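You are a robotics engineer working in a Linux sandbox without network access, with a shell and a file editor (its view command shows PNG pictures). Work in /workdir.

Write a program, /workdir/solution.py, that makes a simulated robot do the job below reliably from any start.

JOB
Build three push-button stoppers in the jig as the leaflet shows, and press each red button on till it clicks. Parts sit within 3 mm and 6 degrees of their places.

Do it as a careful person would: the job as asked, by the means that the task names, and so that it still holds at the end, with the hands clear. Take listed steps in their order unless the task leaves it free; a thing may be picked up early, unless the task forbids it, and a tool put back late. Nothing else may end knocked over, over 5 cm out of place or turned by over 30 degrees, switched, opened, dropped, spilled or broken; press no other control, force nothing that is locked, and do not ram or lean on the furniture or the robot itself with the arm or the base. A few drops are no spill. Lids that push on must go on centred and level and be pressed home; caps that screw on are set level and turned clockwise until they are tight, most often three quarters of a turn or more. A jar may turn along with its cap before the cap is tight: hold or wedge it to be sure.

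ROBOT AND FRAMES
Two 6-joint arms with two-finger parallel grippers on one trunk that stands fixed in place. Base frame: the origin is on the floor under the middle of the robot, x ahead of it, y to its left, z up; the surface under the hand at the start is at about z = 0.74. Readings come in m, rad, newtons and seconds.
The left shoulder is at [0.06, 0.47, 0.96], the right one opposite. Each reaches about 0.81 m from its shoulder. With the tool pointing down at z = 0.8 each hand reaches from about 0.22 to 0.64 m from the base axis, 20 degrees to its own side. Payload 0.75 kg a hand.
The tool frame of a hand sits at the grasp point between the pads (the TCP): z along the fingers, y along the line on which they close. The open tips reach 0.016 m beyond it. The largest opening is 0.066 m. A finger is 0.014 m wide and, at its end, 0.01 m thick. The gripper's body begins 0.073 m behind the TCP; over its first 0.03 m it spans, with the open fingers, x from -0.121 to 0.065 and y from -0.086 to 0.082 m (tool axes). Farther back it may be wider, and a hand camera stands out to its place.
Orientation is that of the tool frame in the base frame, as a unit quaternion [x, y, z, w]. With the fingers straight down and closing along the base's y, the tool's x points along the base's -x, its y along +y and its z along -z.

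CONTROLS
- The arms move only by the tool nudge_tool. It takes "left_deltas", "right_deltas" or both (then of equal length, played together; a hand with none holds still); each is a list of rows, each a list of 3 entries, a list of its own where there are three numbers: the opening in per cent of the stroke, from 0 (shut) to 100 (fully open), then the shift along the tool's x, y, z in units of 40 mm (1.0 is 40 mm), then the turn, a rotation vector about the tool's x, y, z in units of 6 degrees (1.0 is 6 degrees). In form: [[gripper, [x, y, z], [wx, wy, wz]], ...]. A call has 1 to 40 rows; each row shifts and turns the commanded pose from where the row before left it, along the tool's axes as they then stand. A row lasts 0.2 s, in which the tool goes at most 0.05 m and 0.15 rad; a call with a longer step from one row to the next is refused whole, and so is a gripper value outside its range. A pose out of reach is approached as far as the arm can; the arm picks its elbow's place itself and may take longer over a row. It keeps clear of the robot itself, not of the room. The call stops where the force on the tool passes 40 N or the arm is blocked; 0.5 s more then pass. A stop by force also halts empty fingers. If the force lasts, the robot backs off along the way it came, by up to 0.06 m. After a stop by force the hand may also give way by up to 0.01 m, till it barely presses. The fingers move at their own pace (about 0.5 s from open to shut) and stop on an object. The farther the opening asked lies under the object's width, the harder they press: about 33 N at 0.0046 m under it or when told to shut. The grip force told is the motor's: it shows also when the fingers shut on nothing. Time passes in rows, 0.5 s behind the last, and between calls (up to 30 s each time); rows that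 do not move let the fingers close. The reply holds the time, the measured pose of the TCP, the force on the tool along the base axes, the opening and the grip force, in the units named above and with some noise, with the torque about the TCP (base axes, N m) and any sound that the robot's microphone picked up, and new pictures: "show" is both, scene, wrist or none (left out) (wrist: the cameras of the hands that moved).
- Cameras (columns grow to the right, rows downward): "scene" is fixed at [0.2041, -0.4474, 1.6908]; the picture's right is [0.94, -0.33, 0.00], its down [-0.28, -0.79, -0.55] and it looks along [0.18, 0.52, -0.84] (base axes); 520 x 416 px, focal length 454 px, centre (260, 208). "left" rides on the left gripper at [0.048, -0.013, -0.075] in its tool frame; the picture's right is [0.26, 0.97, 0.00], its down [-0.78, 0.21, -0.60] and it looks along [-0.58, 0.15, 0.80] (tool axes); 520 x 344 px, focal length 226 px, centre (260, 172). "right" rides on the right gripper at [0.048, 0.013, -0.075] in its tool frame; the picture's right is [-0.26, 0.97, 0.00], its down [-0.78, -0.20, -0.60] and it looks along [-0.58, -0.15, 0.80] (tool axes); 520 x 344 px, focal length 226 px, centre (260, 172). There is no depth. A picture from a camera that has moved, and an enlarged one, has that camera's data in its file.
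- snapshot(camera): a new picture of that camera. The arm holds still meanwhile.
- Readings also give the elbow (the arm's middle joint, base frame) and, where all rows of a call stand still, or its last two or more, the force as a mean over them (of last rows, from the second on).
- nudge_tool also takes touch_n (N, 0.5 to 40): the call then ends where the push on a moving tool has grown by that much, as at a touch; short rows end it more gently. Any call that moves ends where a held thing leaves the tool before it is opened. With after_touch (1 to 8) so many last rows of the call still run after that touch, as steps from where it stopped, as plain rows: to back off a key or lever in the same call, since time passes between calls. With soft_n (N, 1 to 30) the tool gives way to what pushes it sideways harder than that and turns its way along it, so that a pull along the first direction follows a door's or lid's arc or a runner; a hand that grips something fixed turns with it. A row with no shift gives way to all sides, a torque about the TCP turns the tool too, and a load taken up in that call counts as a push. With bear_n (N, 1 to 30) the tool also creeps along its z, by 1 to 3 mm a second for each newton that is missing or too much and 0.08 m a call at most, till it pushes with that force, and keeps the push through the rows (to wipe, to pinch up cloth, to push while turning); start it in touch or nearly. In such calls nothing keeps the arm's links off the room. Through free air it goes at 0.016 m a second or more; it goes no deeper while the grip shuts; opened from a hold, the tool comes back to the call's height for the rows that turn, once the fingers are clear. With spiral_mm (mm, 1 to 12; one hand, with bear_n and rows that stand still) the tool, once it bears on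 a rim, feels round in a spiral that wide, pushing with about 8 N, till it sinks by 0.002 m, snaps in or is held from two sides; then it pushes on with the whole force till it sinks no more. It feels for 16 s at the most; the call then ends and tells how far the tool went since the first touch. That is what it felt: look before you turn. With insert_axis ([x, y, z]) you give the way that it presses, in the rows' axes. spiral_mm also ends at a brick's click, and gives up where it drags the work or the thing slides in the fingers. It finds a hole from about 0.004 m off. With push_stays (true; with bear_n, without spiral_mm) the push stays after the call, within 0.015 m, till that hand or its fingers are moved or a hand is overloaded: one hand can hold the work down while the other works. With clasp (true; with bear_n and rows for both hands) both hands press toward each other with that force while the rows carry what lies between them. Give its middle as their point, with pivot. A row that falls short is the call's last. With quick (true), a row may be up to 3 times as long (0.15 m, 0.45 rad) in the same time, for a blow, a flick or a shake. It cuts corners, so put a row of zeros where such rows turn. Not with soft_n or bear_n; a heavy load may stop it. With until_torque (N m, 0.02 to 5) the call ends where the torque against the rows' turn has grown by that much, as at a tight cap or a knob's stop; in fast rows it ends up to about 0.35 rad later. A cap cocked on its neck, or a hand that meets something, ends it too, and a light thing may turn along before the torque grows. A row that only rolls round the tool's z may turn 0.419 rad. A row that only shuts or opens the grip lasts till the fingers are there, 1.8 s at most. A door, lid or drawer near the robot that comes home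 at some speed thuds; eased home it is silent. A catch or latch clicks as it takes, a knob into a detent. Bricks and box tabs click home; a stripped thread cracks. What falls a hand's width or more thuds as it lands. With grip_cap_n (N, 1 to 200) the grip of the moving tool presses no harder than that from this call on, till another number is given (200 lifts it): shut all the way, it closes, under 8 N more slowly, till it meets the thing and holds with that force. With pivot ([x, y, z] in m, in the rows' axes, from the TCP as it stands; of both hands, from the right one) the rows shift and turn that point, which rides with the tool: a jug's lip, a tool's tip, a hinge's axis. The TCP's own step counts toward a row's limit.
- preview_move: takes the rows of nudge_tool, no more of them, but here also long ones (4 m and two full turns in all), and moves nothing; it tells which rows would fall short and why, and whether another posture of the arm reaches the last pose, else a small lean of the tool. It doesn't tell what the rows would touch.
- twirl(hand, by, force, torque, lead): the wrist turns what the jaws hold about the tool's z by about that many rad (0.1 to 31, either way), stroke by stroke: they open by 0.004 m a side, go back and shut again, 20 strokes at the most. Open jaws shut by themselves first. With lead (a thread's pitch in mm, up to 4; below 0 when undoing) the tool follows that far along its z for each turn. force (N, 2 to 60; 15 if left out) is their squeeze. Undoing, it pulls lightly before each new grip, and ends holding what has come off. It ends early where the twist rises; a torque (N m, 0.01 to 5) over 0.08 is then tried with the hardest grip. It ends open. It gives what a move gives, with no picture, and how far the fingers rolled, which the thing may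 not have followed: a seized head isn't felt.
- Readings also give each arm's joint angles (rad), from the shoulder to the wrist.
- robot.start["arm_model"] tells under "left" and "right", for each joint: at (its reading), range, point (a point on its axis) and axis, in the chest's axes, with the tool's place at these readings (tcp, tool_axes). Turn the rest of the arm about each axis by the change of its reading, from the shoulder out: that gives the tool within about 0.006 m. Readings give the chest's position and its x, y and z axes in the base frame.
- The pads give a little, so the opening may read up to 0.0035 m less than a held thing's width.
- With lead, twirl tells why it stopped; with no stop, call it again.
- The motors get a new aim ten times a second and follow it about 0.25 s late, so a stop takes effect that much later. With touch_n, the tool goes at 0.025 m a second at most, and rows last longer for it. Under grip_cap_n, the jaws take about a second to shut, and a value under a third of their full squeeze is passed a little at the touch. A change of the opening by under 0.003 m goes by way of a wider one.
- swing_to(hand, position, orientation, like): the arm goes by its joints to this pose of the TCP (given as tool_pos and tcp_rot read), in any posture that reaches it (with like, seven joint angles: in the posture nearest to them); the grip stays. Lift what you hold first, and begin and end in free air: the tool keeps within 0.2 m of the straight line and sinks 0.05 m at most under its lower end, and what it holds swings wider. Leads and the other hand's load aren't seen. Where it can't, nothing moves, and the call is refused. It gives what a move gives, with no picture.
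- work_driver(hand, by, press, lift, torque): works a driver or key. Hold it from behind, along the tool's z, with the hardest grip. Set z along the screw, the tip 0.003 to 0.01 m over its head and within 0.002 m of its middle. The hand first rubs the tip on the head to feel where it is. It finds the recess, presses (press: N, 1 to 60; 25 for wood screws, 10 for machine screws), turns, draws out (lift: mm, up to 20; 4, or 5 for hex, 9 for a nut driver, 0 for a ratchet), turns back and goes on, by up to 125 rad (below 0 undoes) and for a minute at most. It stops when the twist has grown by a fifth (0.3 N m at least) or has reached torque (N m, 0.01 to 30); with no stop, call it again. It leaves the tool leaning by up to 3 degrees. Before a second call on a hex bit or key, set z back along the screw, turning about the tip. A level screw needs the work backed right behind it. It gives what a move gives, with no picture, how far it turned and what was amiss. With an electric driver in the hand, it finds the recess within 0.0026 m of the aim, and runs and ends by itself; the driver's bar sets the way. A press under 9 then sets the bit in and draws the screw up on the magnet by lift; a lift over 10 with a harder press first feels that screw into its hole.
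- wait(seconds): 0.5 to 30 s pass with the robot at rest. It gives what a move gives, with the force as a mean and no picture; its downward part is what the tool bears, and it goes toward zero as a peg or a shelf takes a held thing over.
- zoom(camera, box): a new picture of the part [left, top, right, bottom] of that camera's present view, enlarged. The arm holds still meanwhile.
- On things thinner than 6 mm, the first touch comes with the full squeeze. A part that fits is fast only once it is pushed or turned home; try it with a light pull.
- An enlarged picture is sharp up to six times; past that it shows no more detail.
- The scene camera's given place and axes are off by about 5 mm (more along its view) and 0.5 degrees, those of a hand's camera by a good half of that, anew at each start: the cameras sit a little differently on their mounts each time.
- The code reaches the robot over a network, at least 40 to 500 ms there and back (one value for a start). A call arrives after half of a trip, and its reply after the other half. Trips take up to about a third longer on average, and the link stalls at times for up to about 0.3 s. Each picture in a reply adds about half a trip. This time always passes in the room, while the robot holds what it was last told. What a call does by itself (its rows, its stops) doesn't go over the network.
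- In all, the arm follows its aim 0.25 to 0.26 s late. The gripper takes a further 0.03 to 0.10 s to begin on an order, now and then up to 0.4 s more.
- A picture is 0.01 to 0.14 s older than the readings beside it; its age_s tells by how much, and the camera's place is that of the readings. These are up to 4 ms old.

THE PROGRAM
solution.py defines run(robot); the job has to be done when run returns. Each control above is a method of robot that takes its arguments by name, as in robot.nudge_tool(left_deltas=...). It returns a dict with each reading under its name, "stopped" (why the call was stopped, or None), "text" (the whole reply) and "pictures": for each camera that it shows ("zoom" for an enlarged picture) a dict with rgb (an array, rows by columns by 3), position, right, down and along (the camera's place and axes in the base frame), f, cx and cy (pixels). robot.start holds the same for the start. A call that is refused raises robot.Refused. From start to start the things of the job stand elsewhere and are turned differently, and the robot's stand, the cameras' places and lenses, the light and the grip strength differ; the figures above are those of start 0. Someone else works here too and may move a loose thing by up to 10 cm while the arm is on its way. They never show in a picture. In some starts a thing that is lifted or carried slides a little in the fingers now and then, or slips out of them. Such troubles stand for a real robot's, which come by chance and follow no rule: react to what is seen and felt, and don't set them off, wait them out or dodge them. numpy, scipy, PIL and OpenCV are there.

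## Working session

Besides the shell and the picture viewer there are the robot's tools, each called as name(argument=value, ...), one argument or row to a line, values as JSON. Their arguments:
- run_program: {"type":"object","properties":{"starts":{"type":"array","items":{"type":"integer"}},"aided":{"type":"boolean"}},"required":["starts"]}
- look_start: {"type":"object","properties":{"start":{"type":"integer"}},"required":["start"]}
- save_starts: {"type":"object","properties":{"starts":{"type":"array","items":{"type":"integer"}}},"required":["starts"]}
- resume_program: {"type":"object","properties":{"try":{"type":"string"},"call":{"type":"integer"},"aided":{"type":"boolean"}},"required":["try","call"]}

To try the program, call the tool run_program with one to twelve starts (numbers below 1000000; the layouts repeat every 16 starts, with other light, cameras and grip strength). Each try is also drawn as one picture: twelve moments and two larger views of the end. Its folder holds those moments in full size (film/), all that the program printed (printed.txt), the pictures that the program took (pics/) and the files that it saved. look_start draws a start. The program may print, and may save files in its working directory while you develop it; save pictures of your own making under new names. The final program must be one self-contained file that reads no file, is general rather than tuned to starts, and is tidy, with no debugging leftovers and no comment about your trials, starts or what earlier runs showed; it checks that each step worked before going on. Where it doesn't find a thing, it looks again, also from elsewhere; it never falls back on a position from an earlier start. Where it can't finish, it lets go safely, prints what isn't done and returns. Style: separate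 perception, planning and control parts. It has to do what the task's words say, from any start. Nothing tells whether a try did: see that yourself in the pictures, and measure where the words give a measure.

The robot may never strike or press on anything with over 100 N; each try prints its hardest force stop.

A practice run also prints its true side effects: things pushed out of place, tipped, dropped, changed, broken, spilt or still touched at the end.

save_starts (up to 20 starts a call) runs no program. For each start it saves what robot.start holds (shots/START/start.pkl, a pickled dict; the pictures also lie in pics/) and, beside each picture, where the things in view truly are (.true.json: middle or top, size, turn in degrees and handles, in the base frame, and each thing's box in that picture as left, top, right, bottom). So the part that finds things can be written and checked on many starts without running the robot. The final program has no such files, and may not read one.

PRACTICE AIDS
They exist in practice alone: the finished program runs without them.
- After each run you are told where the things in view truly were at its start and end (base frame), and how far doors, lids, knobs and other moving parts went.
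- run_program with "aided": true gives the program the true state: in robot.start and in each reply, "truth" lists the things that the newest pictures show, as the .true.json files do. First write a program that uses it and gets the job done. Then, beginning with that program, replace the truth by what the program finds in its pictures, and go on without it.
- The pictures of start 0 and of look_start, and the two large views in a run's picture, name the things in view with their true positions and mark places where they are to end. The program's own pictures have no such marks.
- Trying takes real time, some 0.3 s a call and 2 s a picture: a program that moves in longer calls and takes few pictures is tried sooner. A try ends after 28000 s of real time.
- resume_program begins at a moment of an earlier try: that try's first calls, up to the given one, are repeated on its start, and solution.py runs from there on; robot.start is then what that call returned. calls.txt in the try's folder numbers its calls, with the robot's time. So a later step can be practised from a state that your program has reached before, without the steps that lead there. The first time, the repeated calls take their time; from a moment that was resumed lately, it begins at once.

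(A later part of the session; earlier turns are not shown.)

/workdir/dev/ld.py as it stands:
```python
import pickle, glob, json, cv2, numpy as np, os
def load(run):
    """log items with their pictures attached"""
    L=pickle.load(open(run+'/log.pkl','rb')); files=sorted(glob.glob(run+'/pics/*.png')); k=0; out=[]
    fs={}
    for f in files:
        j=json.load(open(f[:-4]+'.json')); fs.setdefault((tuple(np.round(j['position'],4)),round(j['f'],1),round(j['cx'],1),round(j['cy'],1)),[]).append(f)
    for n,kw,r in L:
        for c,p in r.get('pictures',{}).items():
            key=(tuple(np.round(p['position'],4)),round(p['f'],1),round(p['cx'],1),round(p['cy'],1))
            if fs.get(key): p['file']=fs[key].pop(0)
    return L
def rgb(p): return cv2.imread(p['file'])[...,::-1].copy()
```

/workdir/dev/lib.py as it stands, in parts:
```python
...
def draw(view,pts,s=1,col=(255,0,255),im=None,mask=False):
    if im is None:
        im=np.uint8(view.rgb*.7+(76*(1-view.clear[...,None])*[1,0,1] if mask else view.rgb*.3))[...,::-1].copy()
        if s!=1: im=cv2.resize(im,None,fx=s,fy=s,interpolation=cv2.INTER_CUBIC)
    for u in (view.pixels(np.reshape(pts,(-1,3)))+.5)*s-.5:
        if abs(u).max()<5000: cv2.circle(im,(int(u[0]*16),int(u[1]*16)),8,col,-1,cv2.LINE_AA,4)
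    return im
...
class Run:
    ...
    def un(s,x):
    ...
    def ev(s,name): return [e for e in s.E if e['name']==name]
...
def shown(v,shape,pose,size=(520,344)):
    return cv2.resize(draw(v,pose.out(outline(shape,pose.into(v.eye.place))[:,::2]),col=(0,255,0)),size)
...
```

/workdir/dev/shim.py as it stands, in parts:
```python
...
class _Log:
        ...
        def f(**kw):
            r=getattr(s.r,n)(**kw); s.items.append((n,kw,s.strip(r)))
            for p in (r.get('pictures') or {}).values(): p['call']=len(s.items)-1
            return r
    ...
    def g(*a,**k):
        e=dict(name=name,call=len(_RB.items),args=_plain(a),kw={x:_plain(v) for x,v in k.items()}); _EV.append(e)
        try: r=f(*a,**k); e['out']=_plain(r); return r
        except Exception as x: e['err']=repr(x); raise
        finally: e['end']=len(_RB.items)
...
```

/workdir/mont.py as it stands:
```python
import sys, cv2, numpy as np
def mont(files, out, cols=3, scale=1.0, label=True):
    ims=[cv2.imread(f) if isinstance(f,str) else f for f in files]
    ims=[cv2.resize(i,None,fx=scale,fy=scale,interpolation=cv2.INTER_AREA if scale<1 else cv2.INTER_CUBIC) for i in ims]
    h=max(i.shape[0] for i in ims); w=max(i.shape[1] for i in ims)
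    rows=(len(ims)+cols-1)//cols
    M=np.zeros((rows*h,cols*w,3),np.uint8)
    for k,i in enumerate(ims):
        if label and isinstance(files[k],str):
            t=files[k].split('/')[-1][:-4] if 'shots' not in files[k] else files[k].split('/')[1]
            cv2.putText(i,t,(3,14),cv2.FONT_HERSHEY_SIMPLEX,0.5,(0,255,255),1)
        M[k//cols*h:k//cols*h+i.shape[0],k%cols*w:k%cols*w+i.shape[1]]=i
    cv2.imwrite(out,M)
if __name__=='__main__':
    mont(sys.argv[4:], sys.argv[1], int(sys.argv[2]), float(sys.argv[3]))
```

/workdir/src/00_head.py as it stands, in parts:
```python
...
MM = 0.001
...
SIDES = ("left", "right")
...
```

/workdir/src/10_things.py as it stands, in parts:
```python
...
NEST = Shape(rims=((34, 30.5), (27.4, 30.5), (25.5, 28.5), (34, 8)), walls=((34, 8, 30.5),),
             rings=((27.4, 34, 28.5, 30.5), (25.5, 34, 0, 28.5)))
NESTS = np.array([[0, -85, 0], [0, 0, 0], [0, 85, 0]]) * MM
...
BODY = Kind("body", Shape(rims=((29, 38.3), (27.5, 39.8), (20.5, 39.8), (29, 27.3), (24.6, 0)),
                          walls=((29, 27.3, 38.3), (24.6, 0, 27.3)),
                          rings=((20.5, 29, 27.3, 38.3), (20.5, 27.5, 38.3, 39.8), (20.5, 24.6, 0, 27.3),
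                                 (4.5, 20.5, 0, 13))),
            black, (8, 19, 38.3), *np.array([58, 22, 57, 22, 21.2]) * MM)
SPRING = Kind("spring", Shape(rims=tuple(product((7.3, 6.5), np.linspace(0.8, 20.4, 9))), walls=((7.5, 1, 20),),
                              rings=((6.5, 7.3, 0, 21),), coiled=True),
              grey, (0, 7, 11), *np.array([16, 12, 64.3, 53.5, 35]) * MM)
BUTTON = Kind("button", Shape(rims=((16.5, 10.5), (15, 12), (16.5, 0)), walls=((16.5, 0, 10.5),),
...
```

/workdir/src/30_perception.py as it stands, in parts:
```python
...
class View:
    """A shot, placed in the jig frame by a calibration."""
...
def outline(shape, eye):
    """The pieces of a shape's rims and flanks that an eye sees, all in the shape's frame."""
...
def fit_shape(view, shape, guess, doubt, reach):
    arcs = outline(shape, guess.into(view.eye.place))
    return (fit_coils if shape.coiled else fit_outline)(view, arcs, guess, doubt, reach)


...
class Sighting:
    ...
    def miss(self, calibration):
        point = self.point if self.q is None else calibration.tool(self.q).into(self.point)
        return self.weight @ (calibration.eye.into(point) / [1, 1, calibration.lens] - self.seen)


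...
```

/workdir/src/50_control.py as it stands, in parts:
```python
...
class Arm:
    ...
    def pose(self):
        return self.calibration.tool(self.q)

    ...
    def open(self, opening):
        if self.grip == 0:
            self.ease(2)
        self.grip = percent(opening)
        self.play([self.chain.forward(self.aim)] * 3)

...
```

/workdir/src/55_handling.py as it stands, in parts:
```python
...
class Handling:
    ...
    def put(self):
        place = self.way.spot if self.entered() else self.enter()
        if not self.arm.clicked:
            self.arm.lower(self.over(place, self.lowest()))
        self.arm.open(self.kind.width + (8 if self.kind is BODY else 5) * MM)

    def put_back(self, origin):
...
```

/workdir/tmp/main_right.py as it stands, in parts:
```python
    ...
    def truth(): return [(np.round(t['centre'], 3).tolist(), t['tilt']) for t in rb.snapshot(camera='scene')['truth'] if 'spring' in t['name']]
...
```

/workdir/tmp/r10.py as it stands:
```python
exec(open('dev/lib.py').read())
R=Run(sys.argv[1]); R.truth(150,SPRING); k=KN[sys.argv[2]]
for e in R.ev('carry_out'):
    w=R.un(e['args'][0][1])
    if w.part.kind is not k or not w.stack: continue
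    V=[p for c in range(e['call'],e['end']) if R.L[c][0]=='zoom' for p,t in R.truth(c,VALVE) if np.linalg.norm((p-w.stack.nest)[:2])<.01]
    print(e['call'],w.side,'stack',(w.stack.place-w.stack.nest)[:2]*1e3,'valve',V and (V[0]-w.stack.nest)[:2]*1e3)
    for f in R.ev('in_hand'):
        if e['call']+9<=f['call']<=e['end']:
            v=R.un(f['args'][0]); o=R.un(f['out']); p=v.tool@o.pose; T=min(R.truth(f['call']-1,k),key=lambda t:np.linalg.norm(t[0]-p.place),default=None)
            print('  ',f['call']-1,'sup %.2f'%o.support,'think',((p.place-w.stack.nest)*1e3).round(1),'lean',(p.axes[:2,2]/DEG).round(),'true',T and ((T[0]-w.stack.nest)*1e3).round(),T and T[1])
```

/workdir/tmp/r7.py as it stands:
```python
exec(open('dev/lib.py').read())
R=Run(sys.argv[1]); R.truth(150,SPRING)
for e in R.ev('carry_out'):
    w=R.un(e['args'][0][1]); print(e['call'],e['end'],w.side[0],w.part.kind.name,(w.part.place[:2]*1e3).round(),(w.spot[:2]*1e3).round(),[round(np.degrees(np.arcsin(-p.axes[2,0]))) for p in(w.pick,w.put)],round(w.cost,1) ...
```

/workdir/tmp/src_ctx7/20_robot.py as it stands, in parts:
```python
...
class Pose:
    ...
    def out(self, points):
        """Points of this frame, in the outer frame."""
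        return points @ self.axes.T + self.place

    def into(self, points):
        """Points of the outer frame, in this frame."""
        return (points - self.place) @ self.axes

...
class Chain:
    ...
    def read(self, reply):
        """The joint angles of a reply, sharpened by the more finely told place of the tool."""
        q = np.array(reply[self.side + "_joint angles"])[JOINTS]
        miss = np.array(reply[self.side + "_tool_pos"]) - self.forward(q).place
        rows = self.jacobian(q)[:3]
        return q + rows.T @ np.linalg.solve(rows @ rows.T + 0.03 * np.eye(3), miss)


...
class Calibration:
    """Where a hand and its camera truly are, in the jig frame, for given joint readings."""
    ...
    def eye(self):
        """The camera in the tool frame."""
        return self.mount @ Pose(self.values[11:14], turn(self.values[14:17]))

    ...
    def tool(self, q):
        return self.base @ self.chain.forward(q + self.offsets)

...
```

```bash
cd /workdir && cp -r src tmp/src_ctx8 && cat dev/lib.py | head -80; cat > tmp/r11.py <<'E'
exec(open('dev/lib.py').read())
rows=[]
for run in sorted(glob.glob('runs/030_*')+glob.glob('runs/035_*')+glob.glob('runs/037_*')):
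    R=Run(run)
    for e in R.ev('put'):
        if 'err' in e: continue
        w=R.un(e['args'][0][1]); side=w.side
        if w.stack is None or w.part.kind is not SPRING: continue
        cal=R.un([x['out'] for x in R.ev('calibrate') if x['out'][1]==side and x['call']<e['call']][-1])
        fits=[R.un(f['out']) for f in R.ev('in_hand') if e['call']<=f['call']<=e['end']]
        fs=[f for f in R.ev('in_hand') if e['call']<=f['call']<=e['end']]
        v=R.un(fs[-1]['args'][0]); 
        held=fits[-1].pose
        r=R.L[e['end']-1][2]; p=cal.tool(cal.chain.read(r))
        low=p.out(np.array([[-5,0,16],[9,0,16]])*MM)[:,2].min()
        rows.append((run[5:],len(fits),round((w.put.out(fits[0].pose.place)[2]-w.spot[2])*1e3,1),round((w.put.out(held.place)[2]-w.spot[2])*1e3,1),round((v.tool@held).place[2]*1e3,1),round(low*1e3,1),round(np.degrees(np.arccos(-w.put.axes[2,2])))))
for r in rows: print(*r)
E
python3 tmp/r11.py
```

```text
"""offline helpers: the solution's sources + logged runs"""
import sys,glob,pickle,time,json,os
sys.path[:0]=['/workdir','/workdir/dev']
for f in sorted(glob.glob('/workdir/src/[0-9]*.py')): exec(compile(open(f).read(),f,'exec'))
from ld import load, rgb
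from mont import mont
np.set_printoptions(precision=2,suppress=True,linewidth=200)
def shots(run):
    L=load(run); st=L[0][2]; cal={s:Calibration.as_told(st,s) for s in SIDES}; out=[]; last=st; truth={}
    for n,kw,r in L:
        if 'left_tool_pos' in r: last=r
        if n in('zoom','snapshot') and kw['camera'] in SIDES:
            s=kw['camera']; p=list(r['pictures'].values())[0]
            if 'file' not in p: continue
            p['rgb']=rgb(p); p['truth']=r.get('truth'); out.append((s,n,Shot(p,cal[s].chain.read(last),last[s+'_grip_width'])))
    return cal,out
def draw(view,pts,s=1,col=(255,0,255),im=None,mask=False):
    if im is None:
        im=np.uint8(view.rgb*.7+(76*(1-view.clear[...,None])*[1,0,1] if mask else view.rgb*.3))[...,::-1].copy()
        if s!=1: im=cv2.resize(im,None,fx=s,fy=s,interpolation=cv2.INTER_CUBIC)
    for u in (view.pixels(np.reshape(pts,(-1,3)))+.5)*s-.5:
        if abs(u).max()<5000: cv2.circle(im,(int(u[0]*16),int(u[1]*16)),8,col,-1,cv2.LINE_AA,4)
    return im
NAMES={'stopper valve':VALVE,'valve seal':SEAL,'stopper body':BODY,'button spring':SPRING,'push button':BUTTON}
def truths(S):
    T={}
    for s,n,sh in S:
        for t in sh.picture['truth'] or []:
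            if t['name'] in NAMES: T[(t['name'],tuple(t['centre']))]=(NAMES[t['name']],np.array(t['centre']))
    return list(T.values())
def quickcal(cal,S,side):
    T=[sh for s,n,sh in S if s==side and n=='snapshot']; G=sight_fingers([sh for s,n,sh in S if s==side and n=='zoom'][0],cal[side]); c=calibrate(cal[side],G)
    J=[find_jig(View(sh,c)) for sh in T]; k=int(np.argmax([a for a,p in J])); b=J[k][1].inverse(); v=c.values.copy(); v[:3]=b.place; v[3:6]=turn_between(np.eye(3),b.axes); c=replace(c,values=v)
    c=calibrate(c,G+sight_nests(T[k],c,.008))
    for r in (.012,.005):
        N=sum((sight_nests(sh,c,r) for sh in T),[]); c=calibrate(c,G+N)
    return c,T,N
class SceneView(View):
    def __init__(s,p):
        s.eye=Pose(np.array(p['position'])-.74*UP,Rotation.from_matrix(np.array([p[k] for k in('right','down','along')]).T).as_matrix()); s.focal=p['f']; s.centre=np.array([p['cx'],p['cy']])-.5
        s.rgb=np.float32(p['rgb']); s.tone=cv2.GaussianBlur(16*np.sqrt(s.rgb+8),(0,0),.6); s.clear=np.ones(s.rgb.shape[:2],np.float32)
KN={k.name:k for k in KINDS}
class Run:
    def __init__(s,run):
        s.dir=run; s.L=load(run); s.E=pickle.load(open(run+'/events.pkl','rb')); s.cal={x:Calibration.as_told(s.L[0][2],x) if 'rgb' in s.L[0][2]['pictures'].get(x,{}) or True else None for x in SIDES}
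    def un(s,x):
        if isinstance(x,tuple) and len(x) and isinstance(x[0],str):
            t=x[0]
            if t=='Pose': return Pose(x[1],x[2])
            if t=='Kind': return KN[x[1]]
            if t=='Shot':
                p=dict(next(iter(s.L[x[1]][2]['pictures'].values()))); p['rgb']=rgb(p); p['call']=x[1]; p['truth']=s.L[x[1]][2].get('truth'); return Shot(p,x[2],x[3])
            if t=='Cal': return replace(s.cal[x[1]],values=x[2])
            if t=='View': v=View(s.un(x[1]),replace(s.cal[x[2]],values=x[3])); v.cal=replace(s.cal[x[2]],values=x[3]); return v
            if t=='Arm': return x
            return globals()[t](**{k:s.un(v) for k,v in x[1].items()})
        if isinstance(x,list): return [s.un(v) for v in x]
        return x
    def ev(s,name): return [e for e in s.E if e['name']==name]
    def clock(s,c):
        while 'clock' not in s.L[min(c,len(s.L)-1)][2]: c-=1
        return s.L[min(c,len(s.L)-1)][2]['clock']
    def track(s,e,within):
        """positions of the steered point during event e"""
        o=[]
        for x in s.ev('steer'):
            if within['call']<=x['call']<within['end']:
                a=x['args'][0]; c=replace(s.cal[a[1]],values=a[4]); A=Arm.__new__(Arm); A.calibration=c; A.chain=c.chain; A.q=a[2]; A.aim=a[3]; p=c.tool(a[2]).out(x['args'][1]); o.append(np.r_[(p-x['args'][2])[:2],p[2],A.pressure(),x['args'][3]]*1e3)
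        return np.array(o)
def shown(v,shape,pose,size=(520,344)):
    return cv2.resize(draw(v,pose.out(outline(shape,pose.into(v.eye.place))[:,::2]),col=(0,255,0)),size)
def _jig(s):
    c=s.un(s.ev('calibrate')[-1]['out']); p=c.base.inverse().place
    return np.array([.39+.05*round((p[0]-.39)/.05),.04+.05*round((p[1]-.04)/.05),.74])
def _truth(s,call,kind):
    """[(foot x,y,z in the jig frame, tilt)] as told with that call"""
    if not hasattr(s,'J'): s.J=_jig(s)
    return [(np.r_[t['centre'][:2],t['foot_top_z'][0]]-s.J,t['tilt']) for t in s.L[call][2].get('truth') or [] if NAMES.get(t['name']) is kind]
Run.truth=_truth/workdir/tmp/r11.py:16: RuntimeWarning: invalid value encountered in arccos
  rows.append((run[5:],len(fits),round((w.put.out(fits[0].pose.place)[2]-w.spot[2])*1e3,1),round((w.put.out(held.place)[2]-w.spot[2])*1e3,1),round((v.tool@held).place[2]*1e3,1),round(low*1e3,1),round(np.degrees(np.arccos(-w.put.axes[2,2])))))
Traceback (most recent call last):
  File "/workdir/tmp/r11.py", line 16, in <module>
    rows.append((run[5:],len(fits),round((w.put.out(fits[0].pose.place)[2]-w.spot[2])*1e3,1),round((w.put.out(held.place)[2]-w.spot[2])*1e3,1),round((v.tool@held).place[2]*1e3,1),round(low*1e3,1),round(np.degrees(np.arccos(-w.put.axes[2,2])))))
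                                                                                                                                                                                                    ~~~~~^^^^^^^^^^^^^^^^^^^^^^^^^^^^^^^^^^^^^^^^^
ValueError: cannot convert float NaN to integer
```

```bash
cd /workdir && sed -i 's/np.arccos(-w.put.axes\[2,2\])/np.arccos(min(1,-w.put.axes[2,2]))/' tmp/r11.py && python3 tmp/r11.py | paste - - | column -t
```

```text
bash: column: command not found
```

```bash
cd /workdir && python3 tmp/r11.py | paste - - 
```

```text
030_start43 2 -0.3 -0.2 55.5 67.5 0	030_start43 2 -1.0 -2.8 53.9 67.5 0
030_start43 2 0.4 0.4 56.1 67.4 15	030_start46 2 1.0 1.4 56.1 66.1 10
030_start46 2 0.6 -2.5 52.9 67.2 20	030_start46 2 2.0 2.0 56.3 62.9 24
030_start47 2 -0.3 -0.3 55.0 66.7 0	030_start47 2 -0.0 -0.0 56.1 65.1 0
030_start47 2 -1.7 -1.3 56.9 67.8 28	030_start48 2 -1.1 -1.1 55.9 66.5 0
030_start48 2 -0.1 -0.0 55.1 65.1 15	030_start48 2 2.0 2.3 56.4 65.1 32
030_start49 2 -0.3 -0.3 55.4 67.5 0	030_start49 2 0.2 -0.0 55.8 67.7 5
030_start49 2 0.4 1.5 57.1 63.7 5	030_start50 2 0.5 0.5 56.4 65.2 0
030_start50 2 -0.9 -0.4 56.7 64.5 15	030_start50 2 -0.3 -0.3 55.9 66.8 28
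030_start51 2 0.9 0.4 56.5 66.3 0	030_start51 2 3.4 1.9 54.3 64.2 0
030_start51 2 -0.3 -0.1 56.5 65.3 10	030_start59 2 -0.5 -1.4 53.6 66.9 0
030_start59 2 -0.7 -1.6 54.8 67.8 0	030_start59 2 -0.5 -0.5 55.7 68.4 15
035_start10 2 0.9 1.0 55.9 65.2 20	035_start10 2 1.0 0.5 54.6 66.7 5
035_start10 2 4.2 4.2 56.4 63.4 20	035_start12 2 0.4 1.7 56.8 65.2 15
035_start12 2 -0.4 -0.9 54.3 67.1 0	035_start12 2 1.5 -2.4 51.9 66.3 0
035_start18 2 -1.8 -2.1 55.5 69.4 0	035_start18 2 -0.2 -0.2 56.5 67.7 15
035_start18 2 5.2 5.2 56.7 63.6 20	035_start21 2 6.0 6.4 57.5 62.3 28
035_start21 2 -0.5 -0.3 56.0 66.9 0	035_start21 2 1.4 1.4 55.1 65.5 0
035_start3 2 1.0 1.2 55.4 65.7 0	035_start3 2 -0.7 -0.1 56.4 66.8 10
035_start3 2 1.7 1.7 55.9 62.2 28	035_start8 2 0.6 1.1 56.5 65.4 10
035_start8 2 3.1 2.6 55.8 64.3 0	035_start8 2 -1.8 -0.0 55.8 64.7 15
037_start64 2 0.3 0.3 52.7 63.5 0	037_start64 2 0.8 0.8 55.6 61.8 15
037_start64 4 -0.2 -0.2 53.2 62.9 32	037_start70 2 -1.1 -0.8 56.5 64.6 0
037_start70 2 0.7 0.4 55.5 65.6 5	037_start70 2 -0.0 0.3 56.8 67.8 24
037_start71 2 1.2 0.2 54.6 66.3 0	037_start71 2 0.4 0.4 54.0 65.3 0
037_start71 2 2.4 3.3 56.7 63.1 0	037_start72 2 -0.0 -2.6 53.3 68.1 0
037_start72 2 -1.5 -2.0 54.5 68.3 0	037_start72 2 0.7 1.0 56.3 66.2 32
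037_start73 2 -0.2 -1.7 54.2 67.8 0	037_start73 2 0.5 0.5 56.1 64.5 0
037_start73 2 0.3 -0.1 55.4 66.5 28	037_start74 2 0.7 0.7 55.8 63.9 0
037_start74 2 0.5 0.5 55.5 62.9 5	037_start74 2 0.8 2.0 56.4 63.2 24
037_start75 2 1.5 1.2 55.5 65.6 0	037_start75 2 0.9 0.1 54.0 65.6 0
037_start75 2 0.1 0.5 54.9 64.3 15	037_start78 2 1.8 2.7 56.8 60.7 10
037_start78 2 0.5 0.5 53.2 63.7 10	037_start78 2 -1.1 -3.8 53.4 68.5 20
```

```bash
cd /workdir && cat > tmp/r12.py <<'E'
exec(open('dev/lib.py').read())
ims=[]
for run,idx in (('runs/035_start21',0),('runs/035_start18',2),('runs/037_start78',0)):
    R=Run(run); R.truth(150,SPRING)
    es=[e for e in R.ev('carry_out') if R.un(e['args'][0][1]).stack and R.un(e['args'][0][1]).part.kind is SPRING and [p for p in R.ev('put') if e['call']<=p['call']<e['end'] and 'err' not in p]]
    e=es[idx]
    for f in R.ev('in_hand'):
        if e['call']<=f['call']<=e['end']:
            v=R.un(f['args'][0]); o=R.un(f['out']); g=R.un(f['args'][2]); p=v.tool@o.pose
            T=min(R.truth(f['call']-1,SPRING),key=lambda t:np.linalg.norm(t[0]-p.place),default=None)
            print(run,f['call'],'sup %.2f'%o.support,'shift',(g.into(o.pose.place)*1e3).round(1),'think',(p.place*1e3).round(1),'true',T and (T[0]*1e3).round(),T and T[1])
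            ims.append(shown(v,SPRING.shape,p))
cv2.imwrite('tmp/a.png',np.vstack([np.hstack(ims[i:i+3]) for i in (0,3,6)]))
E
python3 tmp/r12.py
```

```text
runs/035_start21 473 sup 0.86 shift [-1.1  0.  -0.9] think [ 238.5 -175.    -0.8] true [ 239. -176.    1.] 0
runs/035_start21 477 sup 0.90 shift [-0.1 -0.2  1.8] think [-1.1 -0.6 92.9] true [-1.  0. 93.] 1
runs/035_start21 480 sup 0.93 shift [ 0.  -0.   0.4] think [ 0.2  0.4 57.5] true [ 1.  1. 56.] 1
runs/035_start18 589 sup 1.00 shift [-0.8  0.2  0.1] think [  36.8 -198.     0.1] true [  36. -197.    0.] 0
runs/035_start18 593 sup 1.25 shift [-0.1  0.1  0. ] think [ 0.8 86.5 86.5] true [-1. 87. 86.] 0
runs/035_start18 596 sup 1.11 shift [ 0.  0. -0.] think [-0.5 84.3 56.7] true [-2. 85. 57.] 0
runs/037_start78 349 sup 1.00 shift [-0.7  0.1 -0.4] think [ 116.  -227.8   -0.4] true [ 115. -228.    2.] 1
runs/037_start78 353 sup 1.00 shift [ 0.  -0.1  2.3] think [ -0.1 -82.9  86.6] true [  0. -83.  86.] 1
runs/037_start78 356 sup 0.90 shift [ 0.1 -0.   0.9] think [  0.2 -86.8  56.8] true [  0. -87.  56.] 1
```

View /workdir/tmp/a.png

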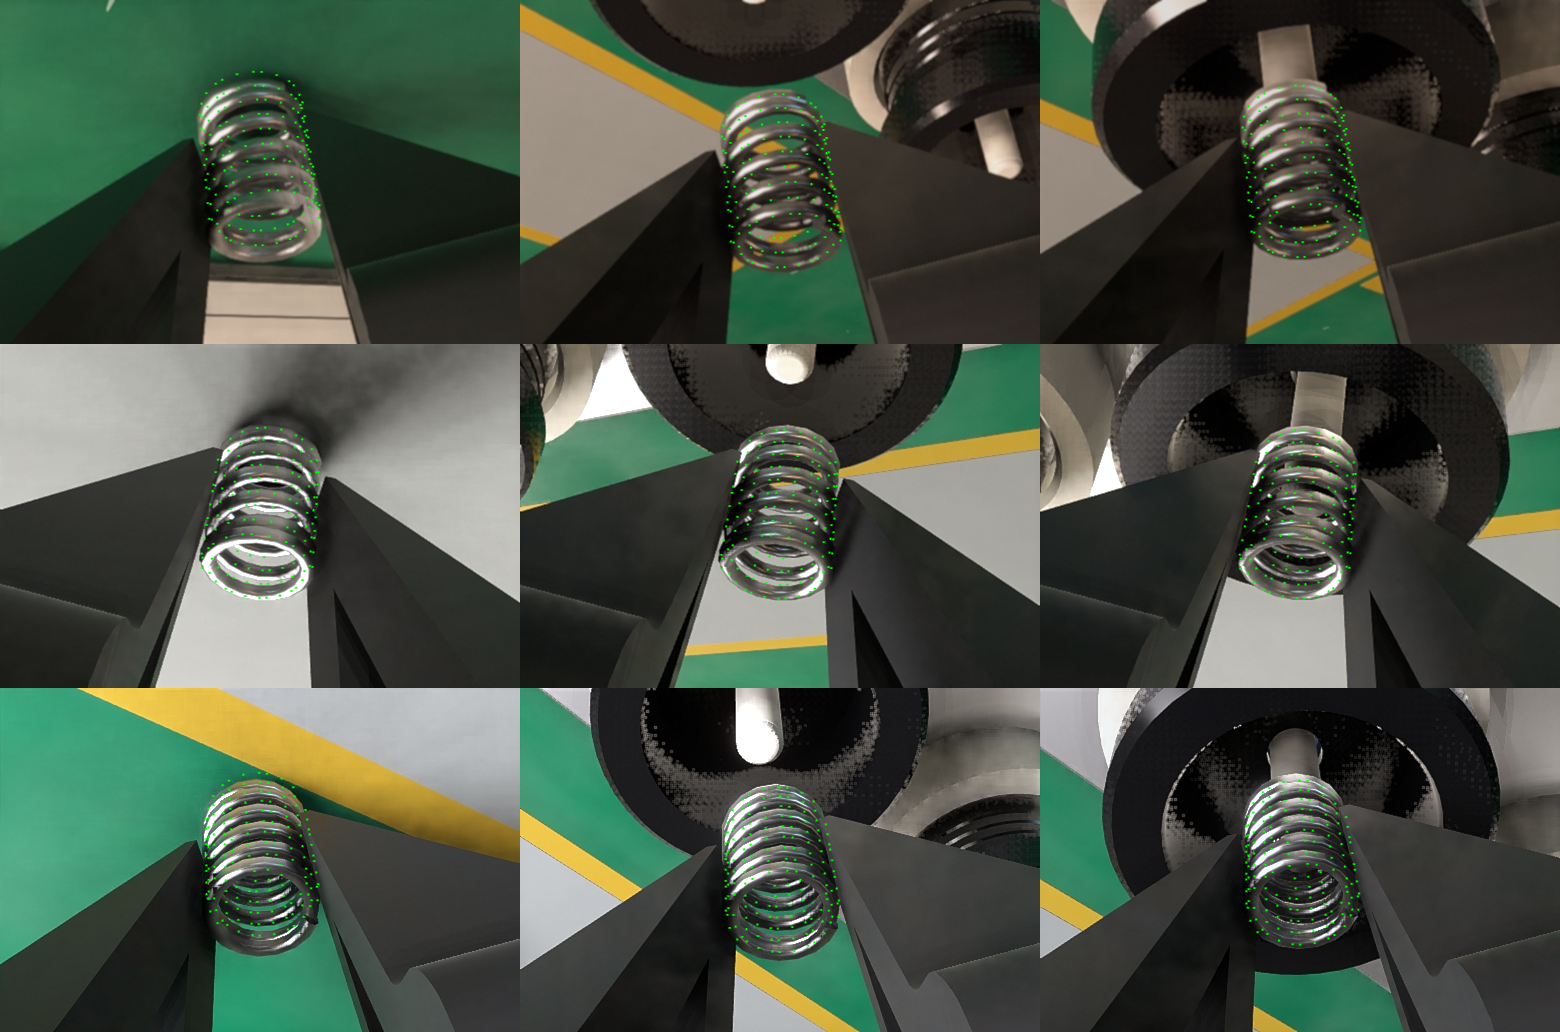

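```bash
cd /workdir && python3 - <<'E'
import re
p='src/10_things.py'; s=open(p).read()
s=s.replace("np.array([16, 12, 64.3, 53.5, 35])","np.array([16, 13, 64.3, 54.8, 35])")
open(p,'w').write(s)
p='src/55_handling.py'; s=open(p).read()
s=s.replace("""        self.arm.open(self.kind.width + (8 if self.kind is BODY else 5) * MM)
""","""        self.let_go()

    def let_go(self):
        \"\"\"Opens the fingers. If they jam inside the body's cup, they narrow again so as not to lift it.\"\"\"
        opening = self.kind.width + {BODY: 8, SPRING: 13}.get(self.kind, 5) * MM
        self.arm.open(opening)
        if self.kind is SPRING and self.arm.opening < opening - 4 * MM:
            self.arm.open(self.kind.width + MM)
""")
open(p,'w').write(s)
E
cat > tmp/c2.py <<'E'
exec(open('dev/lib.py').read())
for run in sys.argv[1:]:
    R=Run(run)
    for side in SIDES:
        es=[x for x in R.ev('calibrate') if x['out'][1]==side]
        e=es[-1]; c=R.un(e['out']); S=R.un(e['args'][1])
        m=np.array([np.linalg.norm(s.miss(c)) for s in S])
        print(run[5:],side,len(S),'miss',m.round(1),'\n     vals/doubt',(c.values/Calibration.DOUBT).round(1)[2:])
E
python3 tmp/c2.py runs/037_start7[0-5]
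```

```text
037_start70 left 17 miss [1.  0.4 0.6 0.3 1.5 0.7 0.1 0.6 1.2 0.5 0.3 0.7 0.6 0.9 0.7 0.5 0.6] 
     vals/doubt [-0.  -0.1  0.   0.  -0.3 -0.3  0.6  0.1  0.7  0.1  0.8  0.5 -0.3 -0.2 -0.3  0.2]
037_start70 right 16 miss [0.6 0.7 0.6 0.8 0.1 0.5 0.6 1.  0.7 0.5 0.4 0.3 0.6 1.3 0.5 0.6] 
     vals/doubt [ 0.  -0.6  0.   0.   0.4  0.1 -1.2 -0.1 -0.9  1.1  1.2  0.5  0.3  0.2 -0.1  0.5]
037_start71 left 9 miss [1.2 1.6 2.3 0.6 1.4 0.3 1.  1.1 1.4] 
     vals/doubt [-0.  -0.   0.   0.  -0.4 -0.5  0.1 -0.3 -0.6  1.1 -0.2 -0.3  0.2  0.  -0.1 -0.3]
037_start71 right 15 miss [0.7 0.5 0.6 0.3 0.7 0.9 0.4 0.2 0.2 0.6 0.4 0.6 0.6 0.4 0.5] 
     vals/doubt [-0.   0.1  0.  -0.  -0.4 -0.3  1.3 -0.   0.7  0.7 -0.3 -0.5  0.3  0.2  0.1  0. ]
037_start72 left 17 miss [1.2 0.9 0.6 0.9 1.1 1.  0.6 0.3 0.3 0.8 1.1 0.5 0.9 0.3 1.  0.9 0.6] 
     vals/doubt [ 0.1  0.4 -0.   0.   0.4  1.1  0.2  0.1  0.2  0.3 -0.2 -0.3 -0.7  0.1  0.   0.1]
037_start72 right 16 miss [1.3 0.5 0.3 0.7 1.  0.5 0.1 0.3 0.5 0.5 0.7 0.7 0.7 0.8 0.6 0.6] 
     vals/doubt [ 0.   0.2 -0.  -0.  -0.  -0.7  0.3 -0.1  0.4 -0.6 -0.2 -1.1 -1.1  0.5  0.6  0.1]
037_start73 left 13 miss [0.4 4.8 2.7 2.2 1.1 8.  1.3 0.5 1.9 1.3 1.2 1.1 1.8] 
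     vals/doubt [-0.1  0.5 -0.   0.1  0.  -0.8  0.7 -0.  -0.5  0.7  1.7  0.3  1.3  0.8  0.6 -0.2]
037_start73 right 17 miss [0.9 0.9 1.4 1.  1.2 1.  0.7 1.3 0.6 0.3 0.9 0.8 0.7 0.4 0.7 0.9 0.8] 
     vals/doubt [ 0.  -0.1 -0.  -0.   0.4 -0.4  0.2 -0.   0.4 -1.2 -1.2  0.2 -0.7 -0.7 -0.3 -0.2]
037_start74 left 17 miss [1.4 0.8 0.7 1.  1.3 0.5 0.8 0.3 1.4 0.6 0.7 0.7 0.9 0.2 0.9 0.6 0.4] 
     vals/doubt [-0.   0.3  0.  -0.   0.4 -0.5 -0.5 -0.5 -0.8  1.1 -0.9  0.5 -0.7 -0.4 -0.3  0.1]
037_start74 right 17 miss [1.4 0.8 0.2 0.2 0.2 0.4 0.1 0.6 0.2 0.3 0.4 0.5 0.7 0.6 0.7 0.2 0.4] 
     vals/doubt [-0.   0.1  0.   0.  -0.1 -0.5 -0.5  0.5  0.2  0.2  0.2 -0.9 -0.9  0.5  0.4  0.2]
037_start75 left 16 miss [1.5 0.8 0.7 1.6 1.6 0.8 1.  0.5 0.8 0.6 0.5 1.2 1.2 0.2 0.1 0.2] 
     vals/doubt [ 0.1  0.3 -0.   0.1  0.2 -0.1  1.5  0.1 -0.5  0.4 -0.7 -0.1  0.2 -0.1 -0.1  0.2]
037_start75 right 16 miss [1.  0.9 0.4 0.5 0.4 0.6 0.5 0.4 0.6 0.6 0.5 0.3 0.2 1.1 0.7 0.3] 
     vals/doubt [ 0.  -0.3 -0.  -0.   0.  -0.3  0.2 -0.  -0.5  0.3 -0.3 -0.   0.   0.  -0.1  0.2]
```

```bash
cd /workdir && python3 tmp/r10.py runs/037_start73 seal; python3 tmp/r10.py runs/037_start73 body; python3 tmp/r7.py runs/037_start73 | head -40
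```

```text
143 left stack [ 0.42 -0.25] valve [ 1. -1.]
   154 sup 0.89 think [ 0.1  0.6 86. ] lean [-1.  1.] true [ 3. -1. 86.] 1
   157 sup 0.92 think [ 0.6 -1.2 65. ] lean [ 4. -5.] true [ 4. -3. 62.] 8
   160 sup 0.89 think [ 0.5 -0.9 87.8] lean [ 7. -8.] true [ 5. -3. 83.] 12
   164 sup 0.92 think [-75.7 245.   85.1] lean [ 9. -7.] true [-65. 245.  79.] 13
   167 sup 0.95 think [-75.1 245.5   3.3] lean [ 6. -5.] true [-65. 246.  -1.] 9
212 left stack [-0.23  0.51] valve [ 1. -1.]
   223 sup 0.86 think [-1.2  0.3 85.5] lean [-1.  1.] true [ 2. -1. 86.] 0
   226 sup 0.91 think [ 1.1 -1.8 65.2] lean [ 0. -1.] true [ 4. -3. 64.] 3
   229 sup 0.86 think [-1.2  0.9 85.4] lean [ 2. -3.] true [ 3. -1. 84.] 5
   232 sup 0.91 think [ 0.8 -0.9 63.3] lean [ 1. -3.] true [ 4. -3. 62.] 4
   235 sup 0.86 think [ 0.6  0.8 86. ] lean [ 2. -4.] true [ 5. -1. 85.] 5
   238 sup 0.89 think [ 2.6 -1.  63.3] lean [ 1. -3.] true [ 6. -3. 62.] 4
   241 sup 0.89 think [-2.5  1.6 86.3] lean [ 2. -4.] true [ 1.  0. 85.] 5
   244 sup 0.94 think [-1.7  0.  62.7] lean [ 1. -3.] true [ 2. -2. 61.] 5
   247 sup 0.91 think [-1.4  2.2 85.1] lean [ 1. -4.] true [ 2.  0. 83.] 5
   250 sup 0.94 think [ 0.7 -0.1 63.3] lean [ 1. -3.] true [ 4. -2. 62.] 4
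   253 sup 0.86 think [-0.6 -0.3 85.4] lean [ 1. -4.] true [ 3. -2. 84.] 5
   256 sup 0.91 think [ 1.7 -3.7 63.3] lean [ 1. -3.] true [ 5. -5. 62.] 4
   259 sup 0.86 think [ 2.4  3.1 85.3] lean [ 1. -4.] true [ 6.  1. 84.] 5
   262 sup 0.94 think [ 5.5 -0.1 63.7] lean [ 1. -3.] true [ 9. -2. 63.] 4
   265 sup 0.89 think [-2.6 -0.5 85.2] lean [ 1. -4.] true [ 1. -2. 84.] 5
   268 sup 0.94 think [-1.4 -2.7 63.3] lean [ 1. -3.] true [ 2. -4. 62.] 4
   271 sup 0.91 think [-4.1  1.8 84.3] lean [ 2. -4.] true [ 0.  0. 83.] 6
   274 sup 0.94 think [-2.4  1.6 54.5] lean [ 2. -4.] true [ 1.  0. 53.] 5
283 left stack [ 0.06 -0.12] valve [-1.  0.]
   294 sup 0.75 think [-0.3  0.3 85.2] lean [-1.  1.] true [ 1. -1. 85.] 2
   297 sup 0.68 think [ 1.2 -1.8 63.9] lean [ 2. -6.] true [ 3. -4. 61.] 7
   300 sup 0.60 think [ 1.4 -0.2 88.8] lean [ 2. -8.] true [ 3. -3. 86.] 9
   304 sup 0.55 think [ 90.5 321.2  85.3] lean [ 7. -4.] true [101. 315.  80.] 10
   307 sup 0.83 think [ 90.3 323.1   3.1] lean [ 3. -3.] true [100. 317.   0.] 5
358 left stack [-0.29  0.82] valve [-1.  1.]
   369 sup 0.97 think [-0.3  1.4 85.7] lean [-2.  2.] true [ 1.  0. 85.] 2
   372 sup 0.97 think [ 1.6 -1.1 63.8] lean [-2.  2.] true [ 3. -2. 64.] 2
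   375 sup 0.97 think [ 1.5 -0.4 90. ] lean [-0. -3.] true [ 3. -2. 89.] 4
   378 sup 0.97 think [ 1.2 -0.9 63.1] lean [-0. -4.] true [ 2. -3. 62.] 4
   381 sup 0.95 think [-0.5  2.  79.5] lean [ 0. -5.] true [ 1.  0. 78.] 5
   384 sup 0.95 think [ 3.2 -1.4 63.7] lean [ 0. -6.] true [ 4. -4. 61.] 6
   387 sup 0.97 think [-1.2  1.2 89.4] lean [ 0. -7.] true [ 1. -2. 89.] 7
   390 sup 0.95 think [-1.4  0.9 56. ] lean [ 0. -7.] true [ 0. -1. 53.] 7
420 right stack [ 0.24 -0.02] valve [0. 0.]
   431 sup 0.94 think [ 0.4 -0.3 84.4] lean [0. 0.] true [ 0.  0. 84.] 0
   434 sup 0.89 think [-0.2  0.  55. ] lean [ 0. -0.] true [ 0.  0. 54.] 0
443 right stack [ 0.24 -0.02] valve [0. 0.]
   454 sup 0.82 think [ 0.8 -0.8 84.7] lean [0. 0.] true [ 0. -1. 84.] 1
   457 sup 0.87 think [ 0.9  1.1 48.7] lean [0. 0.] true [ 1.  1. 48.] 0
466 right stack [-0.29  0.82] valve [0. 0.]
   477 sup 0.93 think [-1.8  1.6 95.7] lean [-1. -1.] true [-3.  1. 95.] 1
   480 sup 0.91 think [ 0.2  1.2 48.3] lean [-0. -0.] true [-1.  0. 47.] 0
490 left stack [-0.23  0.51] valve [1. 0.]
   501 sup 0.52 think [-0.4  1.2 85.7] lean [ 1. -1.] true [ 2.  1. 86.] 0
   504 sup 0.55 think [ 0.9 -0.1 49.4] lean [ 0. -0.] true [ 4. -1. 50.] 0
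75 97 l valve [-65. 187.] [ 0. 85.] [5, 5] 0.2 True
98 120 r valve [ 94. -29.] [  0. -85.] [10, 10] 0.5 True
121 143 l valve [ 36. 205.] [0. 0.] [20, 20] 2.9 True
143 171 l seal [-71. 328.] [ 0. 85.] [5, 5] 0.2 Setback('a seal has turned in the fingers')
212 283 l seal [-69. 334.] [-0. 86.] [5, 5] 0.1 True
283 311 l seal [ 97. 319.] [ 0. -0.] [20, 20] 2.9 Setback('a seal has turned in the fingers')
358 399 l seal [ 96. 322.] [-0.  1.] [20, 20] 2.8 True
399 417 l seal [ 10. 324.] [-100.  105.] [0, 0] 0.1 True
420 443 r seal [-96. 104.] [  0. -85.] [5, 5] 0.1 True
443 466 r body [ -50. -192.] [  0. -85.] [0, 0] 0.0 True
466 489 r body [ 145. -185.] [-0.  1.] [0, 0] 0.0 True
490 513 l body [108. 159.] [-0. 86.] [15, 15] 1.1 True
514 535 r spring [   8. -196.] [  0. -85.] [0, 0] 0.0 True
535 557 r spring [-80.  61.] [-0.  1.] [0, 0] 0.1 True
557 578 r spring [172.  -8.] [-0. 86.] [28, 28] 4.2 True
578 596 r button [ -90. -269.] [  0. -85.] [0, 0] 0.0 True
596 614 r button [ -32. -357.] [-0.  1.] [0, 0] 0.0 True
614 644 r button [162. -65.] [-0. 86.] [15, 15] 1.9 True
```

```bash
cd /workdir && cat > tmp/c3.py <<'E'
exec(open('dev/lib.py').read())
R=Run(sys.argv[1]); side=sys.argv[2]
es=[x for x in R.ev('calibrate') if x['out'][1]==side]
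for e in es:
    c=R.un(e['out']); S=R.un(e['args'][1]); print(e['call'],len(S),np.array([np.linalg.norm(s.miss(c)) for s in S]).round(1))
e=es[-1]; c=R.un(e['out'])
ims=[]; last=None
for i in range(es[0]['call']-2,e['call']+1):
    n,kw,r=R.L[i]
    if 'left_tool_pos' in r: last=r
    if n=='snapshot' and kw['camera']==side:
        sh=R.un(('Shot',i,c.chain.read(last),last[side+'_grip_width'])); v=View(sh,c); im=None; out=[]
        for nest in NESTS:
            fit=fit_shape(v,NEST,Pose(nest),[.003]*3+[.005]*3,.003); out.append('%.2f/%.2f %s'%(fit.seen,fit.support,((fit.pose.place-nest)*1e3).round(1)))
            im=draw(v,Pose(nest).out(outline(NEST,Pose(nest).into(v.eye.place))[:,::2]),col=(0,255,0),im=im)
        print(i,*out,sep=' | '); ims.append(im)
while len(ims)%3: ims.append(0*im)
cv2.imwrite('tmp/a.png',np.vstack([np.hstack(ims[i:i+3]) for i in range(0,len(ims),3)]))
E
python3 tmp/c3.py runs/037_start73 left
```

```text
7 1 [0.2]
8 4 [0.2 0.9 0.1 0.3]
10 5 [0.5 1.1 0.3 0.3 0.5]
12 8 [0.7 1.  0.1 0.2 0.4 0.9 0.6 0.4]
14 9 [2.1 1.  0.4 0.3 1.3 0.9 0.9 0.4 3.6]
16 11 [5.  1.1 0.7 1.  1.3 3.  2.8 1.6 2.  2.6 1.9]
18 13 [1.4 1.4 0.8 1.  1.8 2.5 2.7 1.7 6.5 3.4 2.7 2.2 0.7]
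20 16 [0.8 1.4 0.7 1.  3.1 4.9 4.4 2.7 8.4 2.  1.7 2.2 1.7 1.3 1.2 1.4]
20 13 [0.4 4.8 2.7 2.2 1.1 8.  1.3 0.5 1.9 1.3 1.2 1.1 1.8]
7 | 1.00/0.80 [-2.2 -1.7 -1.3] | 1.00/0.74 [-2.2 -0.8 -0.8] | 1.00/0.79 [-2.1 -0.3 -0.6]
9 | 0.25/0.86 [-1.2  0.4 -0.7] | 0.09/1.00 [-0.9 -1.4  0.5] | 1.00/0.71 [-1.4 -0.2 -1. ]
11 | 1.00/0.82 [ 0.5 -1.3  0. ] | 1.00/0.83 [ 0.6 -0.4  0.1] | 1.00/0.84 [0.2 0.2 0.5]
13 | 0.00/0.00 [0. 0. 0.] | 0.46/0.83 [-3.   1.  -0.5] | 1.00/0.94 [-2.2  0.9 -1.4]
15 | 0.59/0.85 [-1.   0.4  0.4] | 1.00/0.82 [-0.2  0.  -0.1] | 0.50/0.98 [-0.5  0.1  1. ]
17 | 0.38/0.82 [-0.1  1.6 -0. ] | 0.76/0.75 [-0.2 -0.3 -1.7] | 0.77/0.96 [-0.1  0.2 -0.9]
19 | 0.58/0.77 [-0.6  1.2  1.2] | 1.00/0.78 [ 0.4 -0.3 -0.2] | 1.00/0.78 [ 0.5 -0.2  0.4]
```

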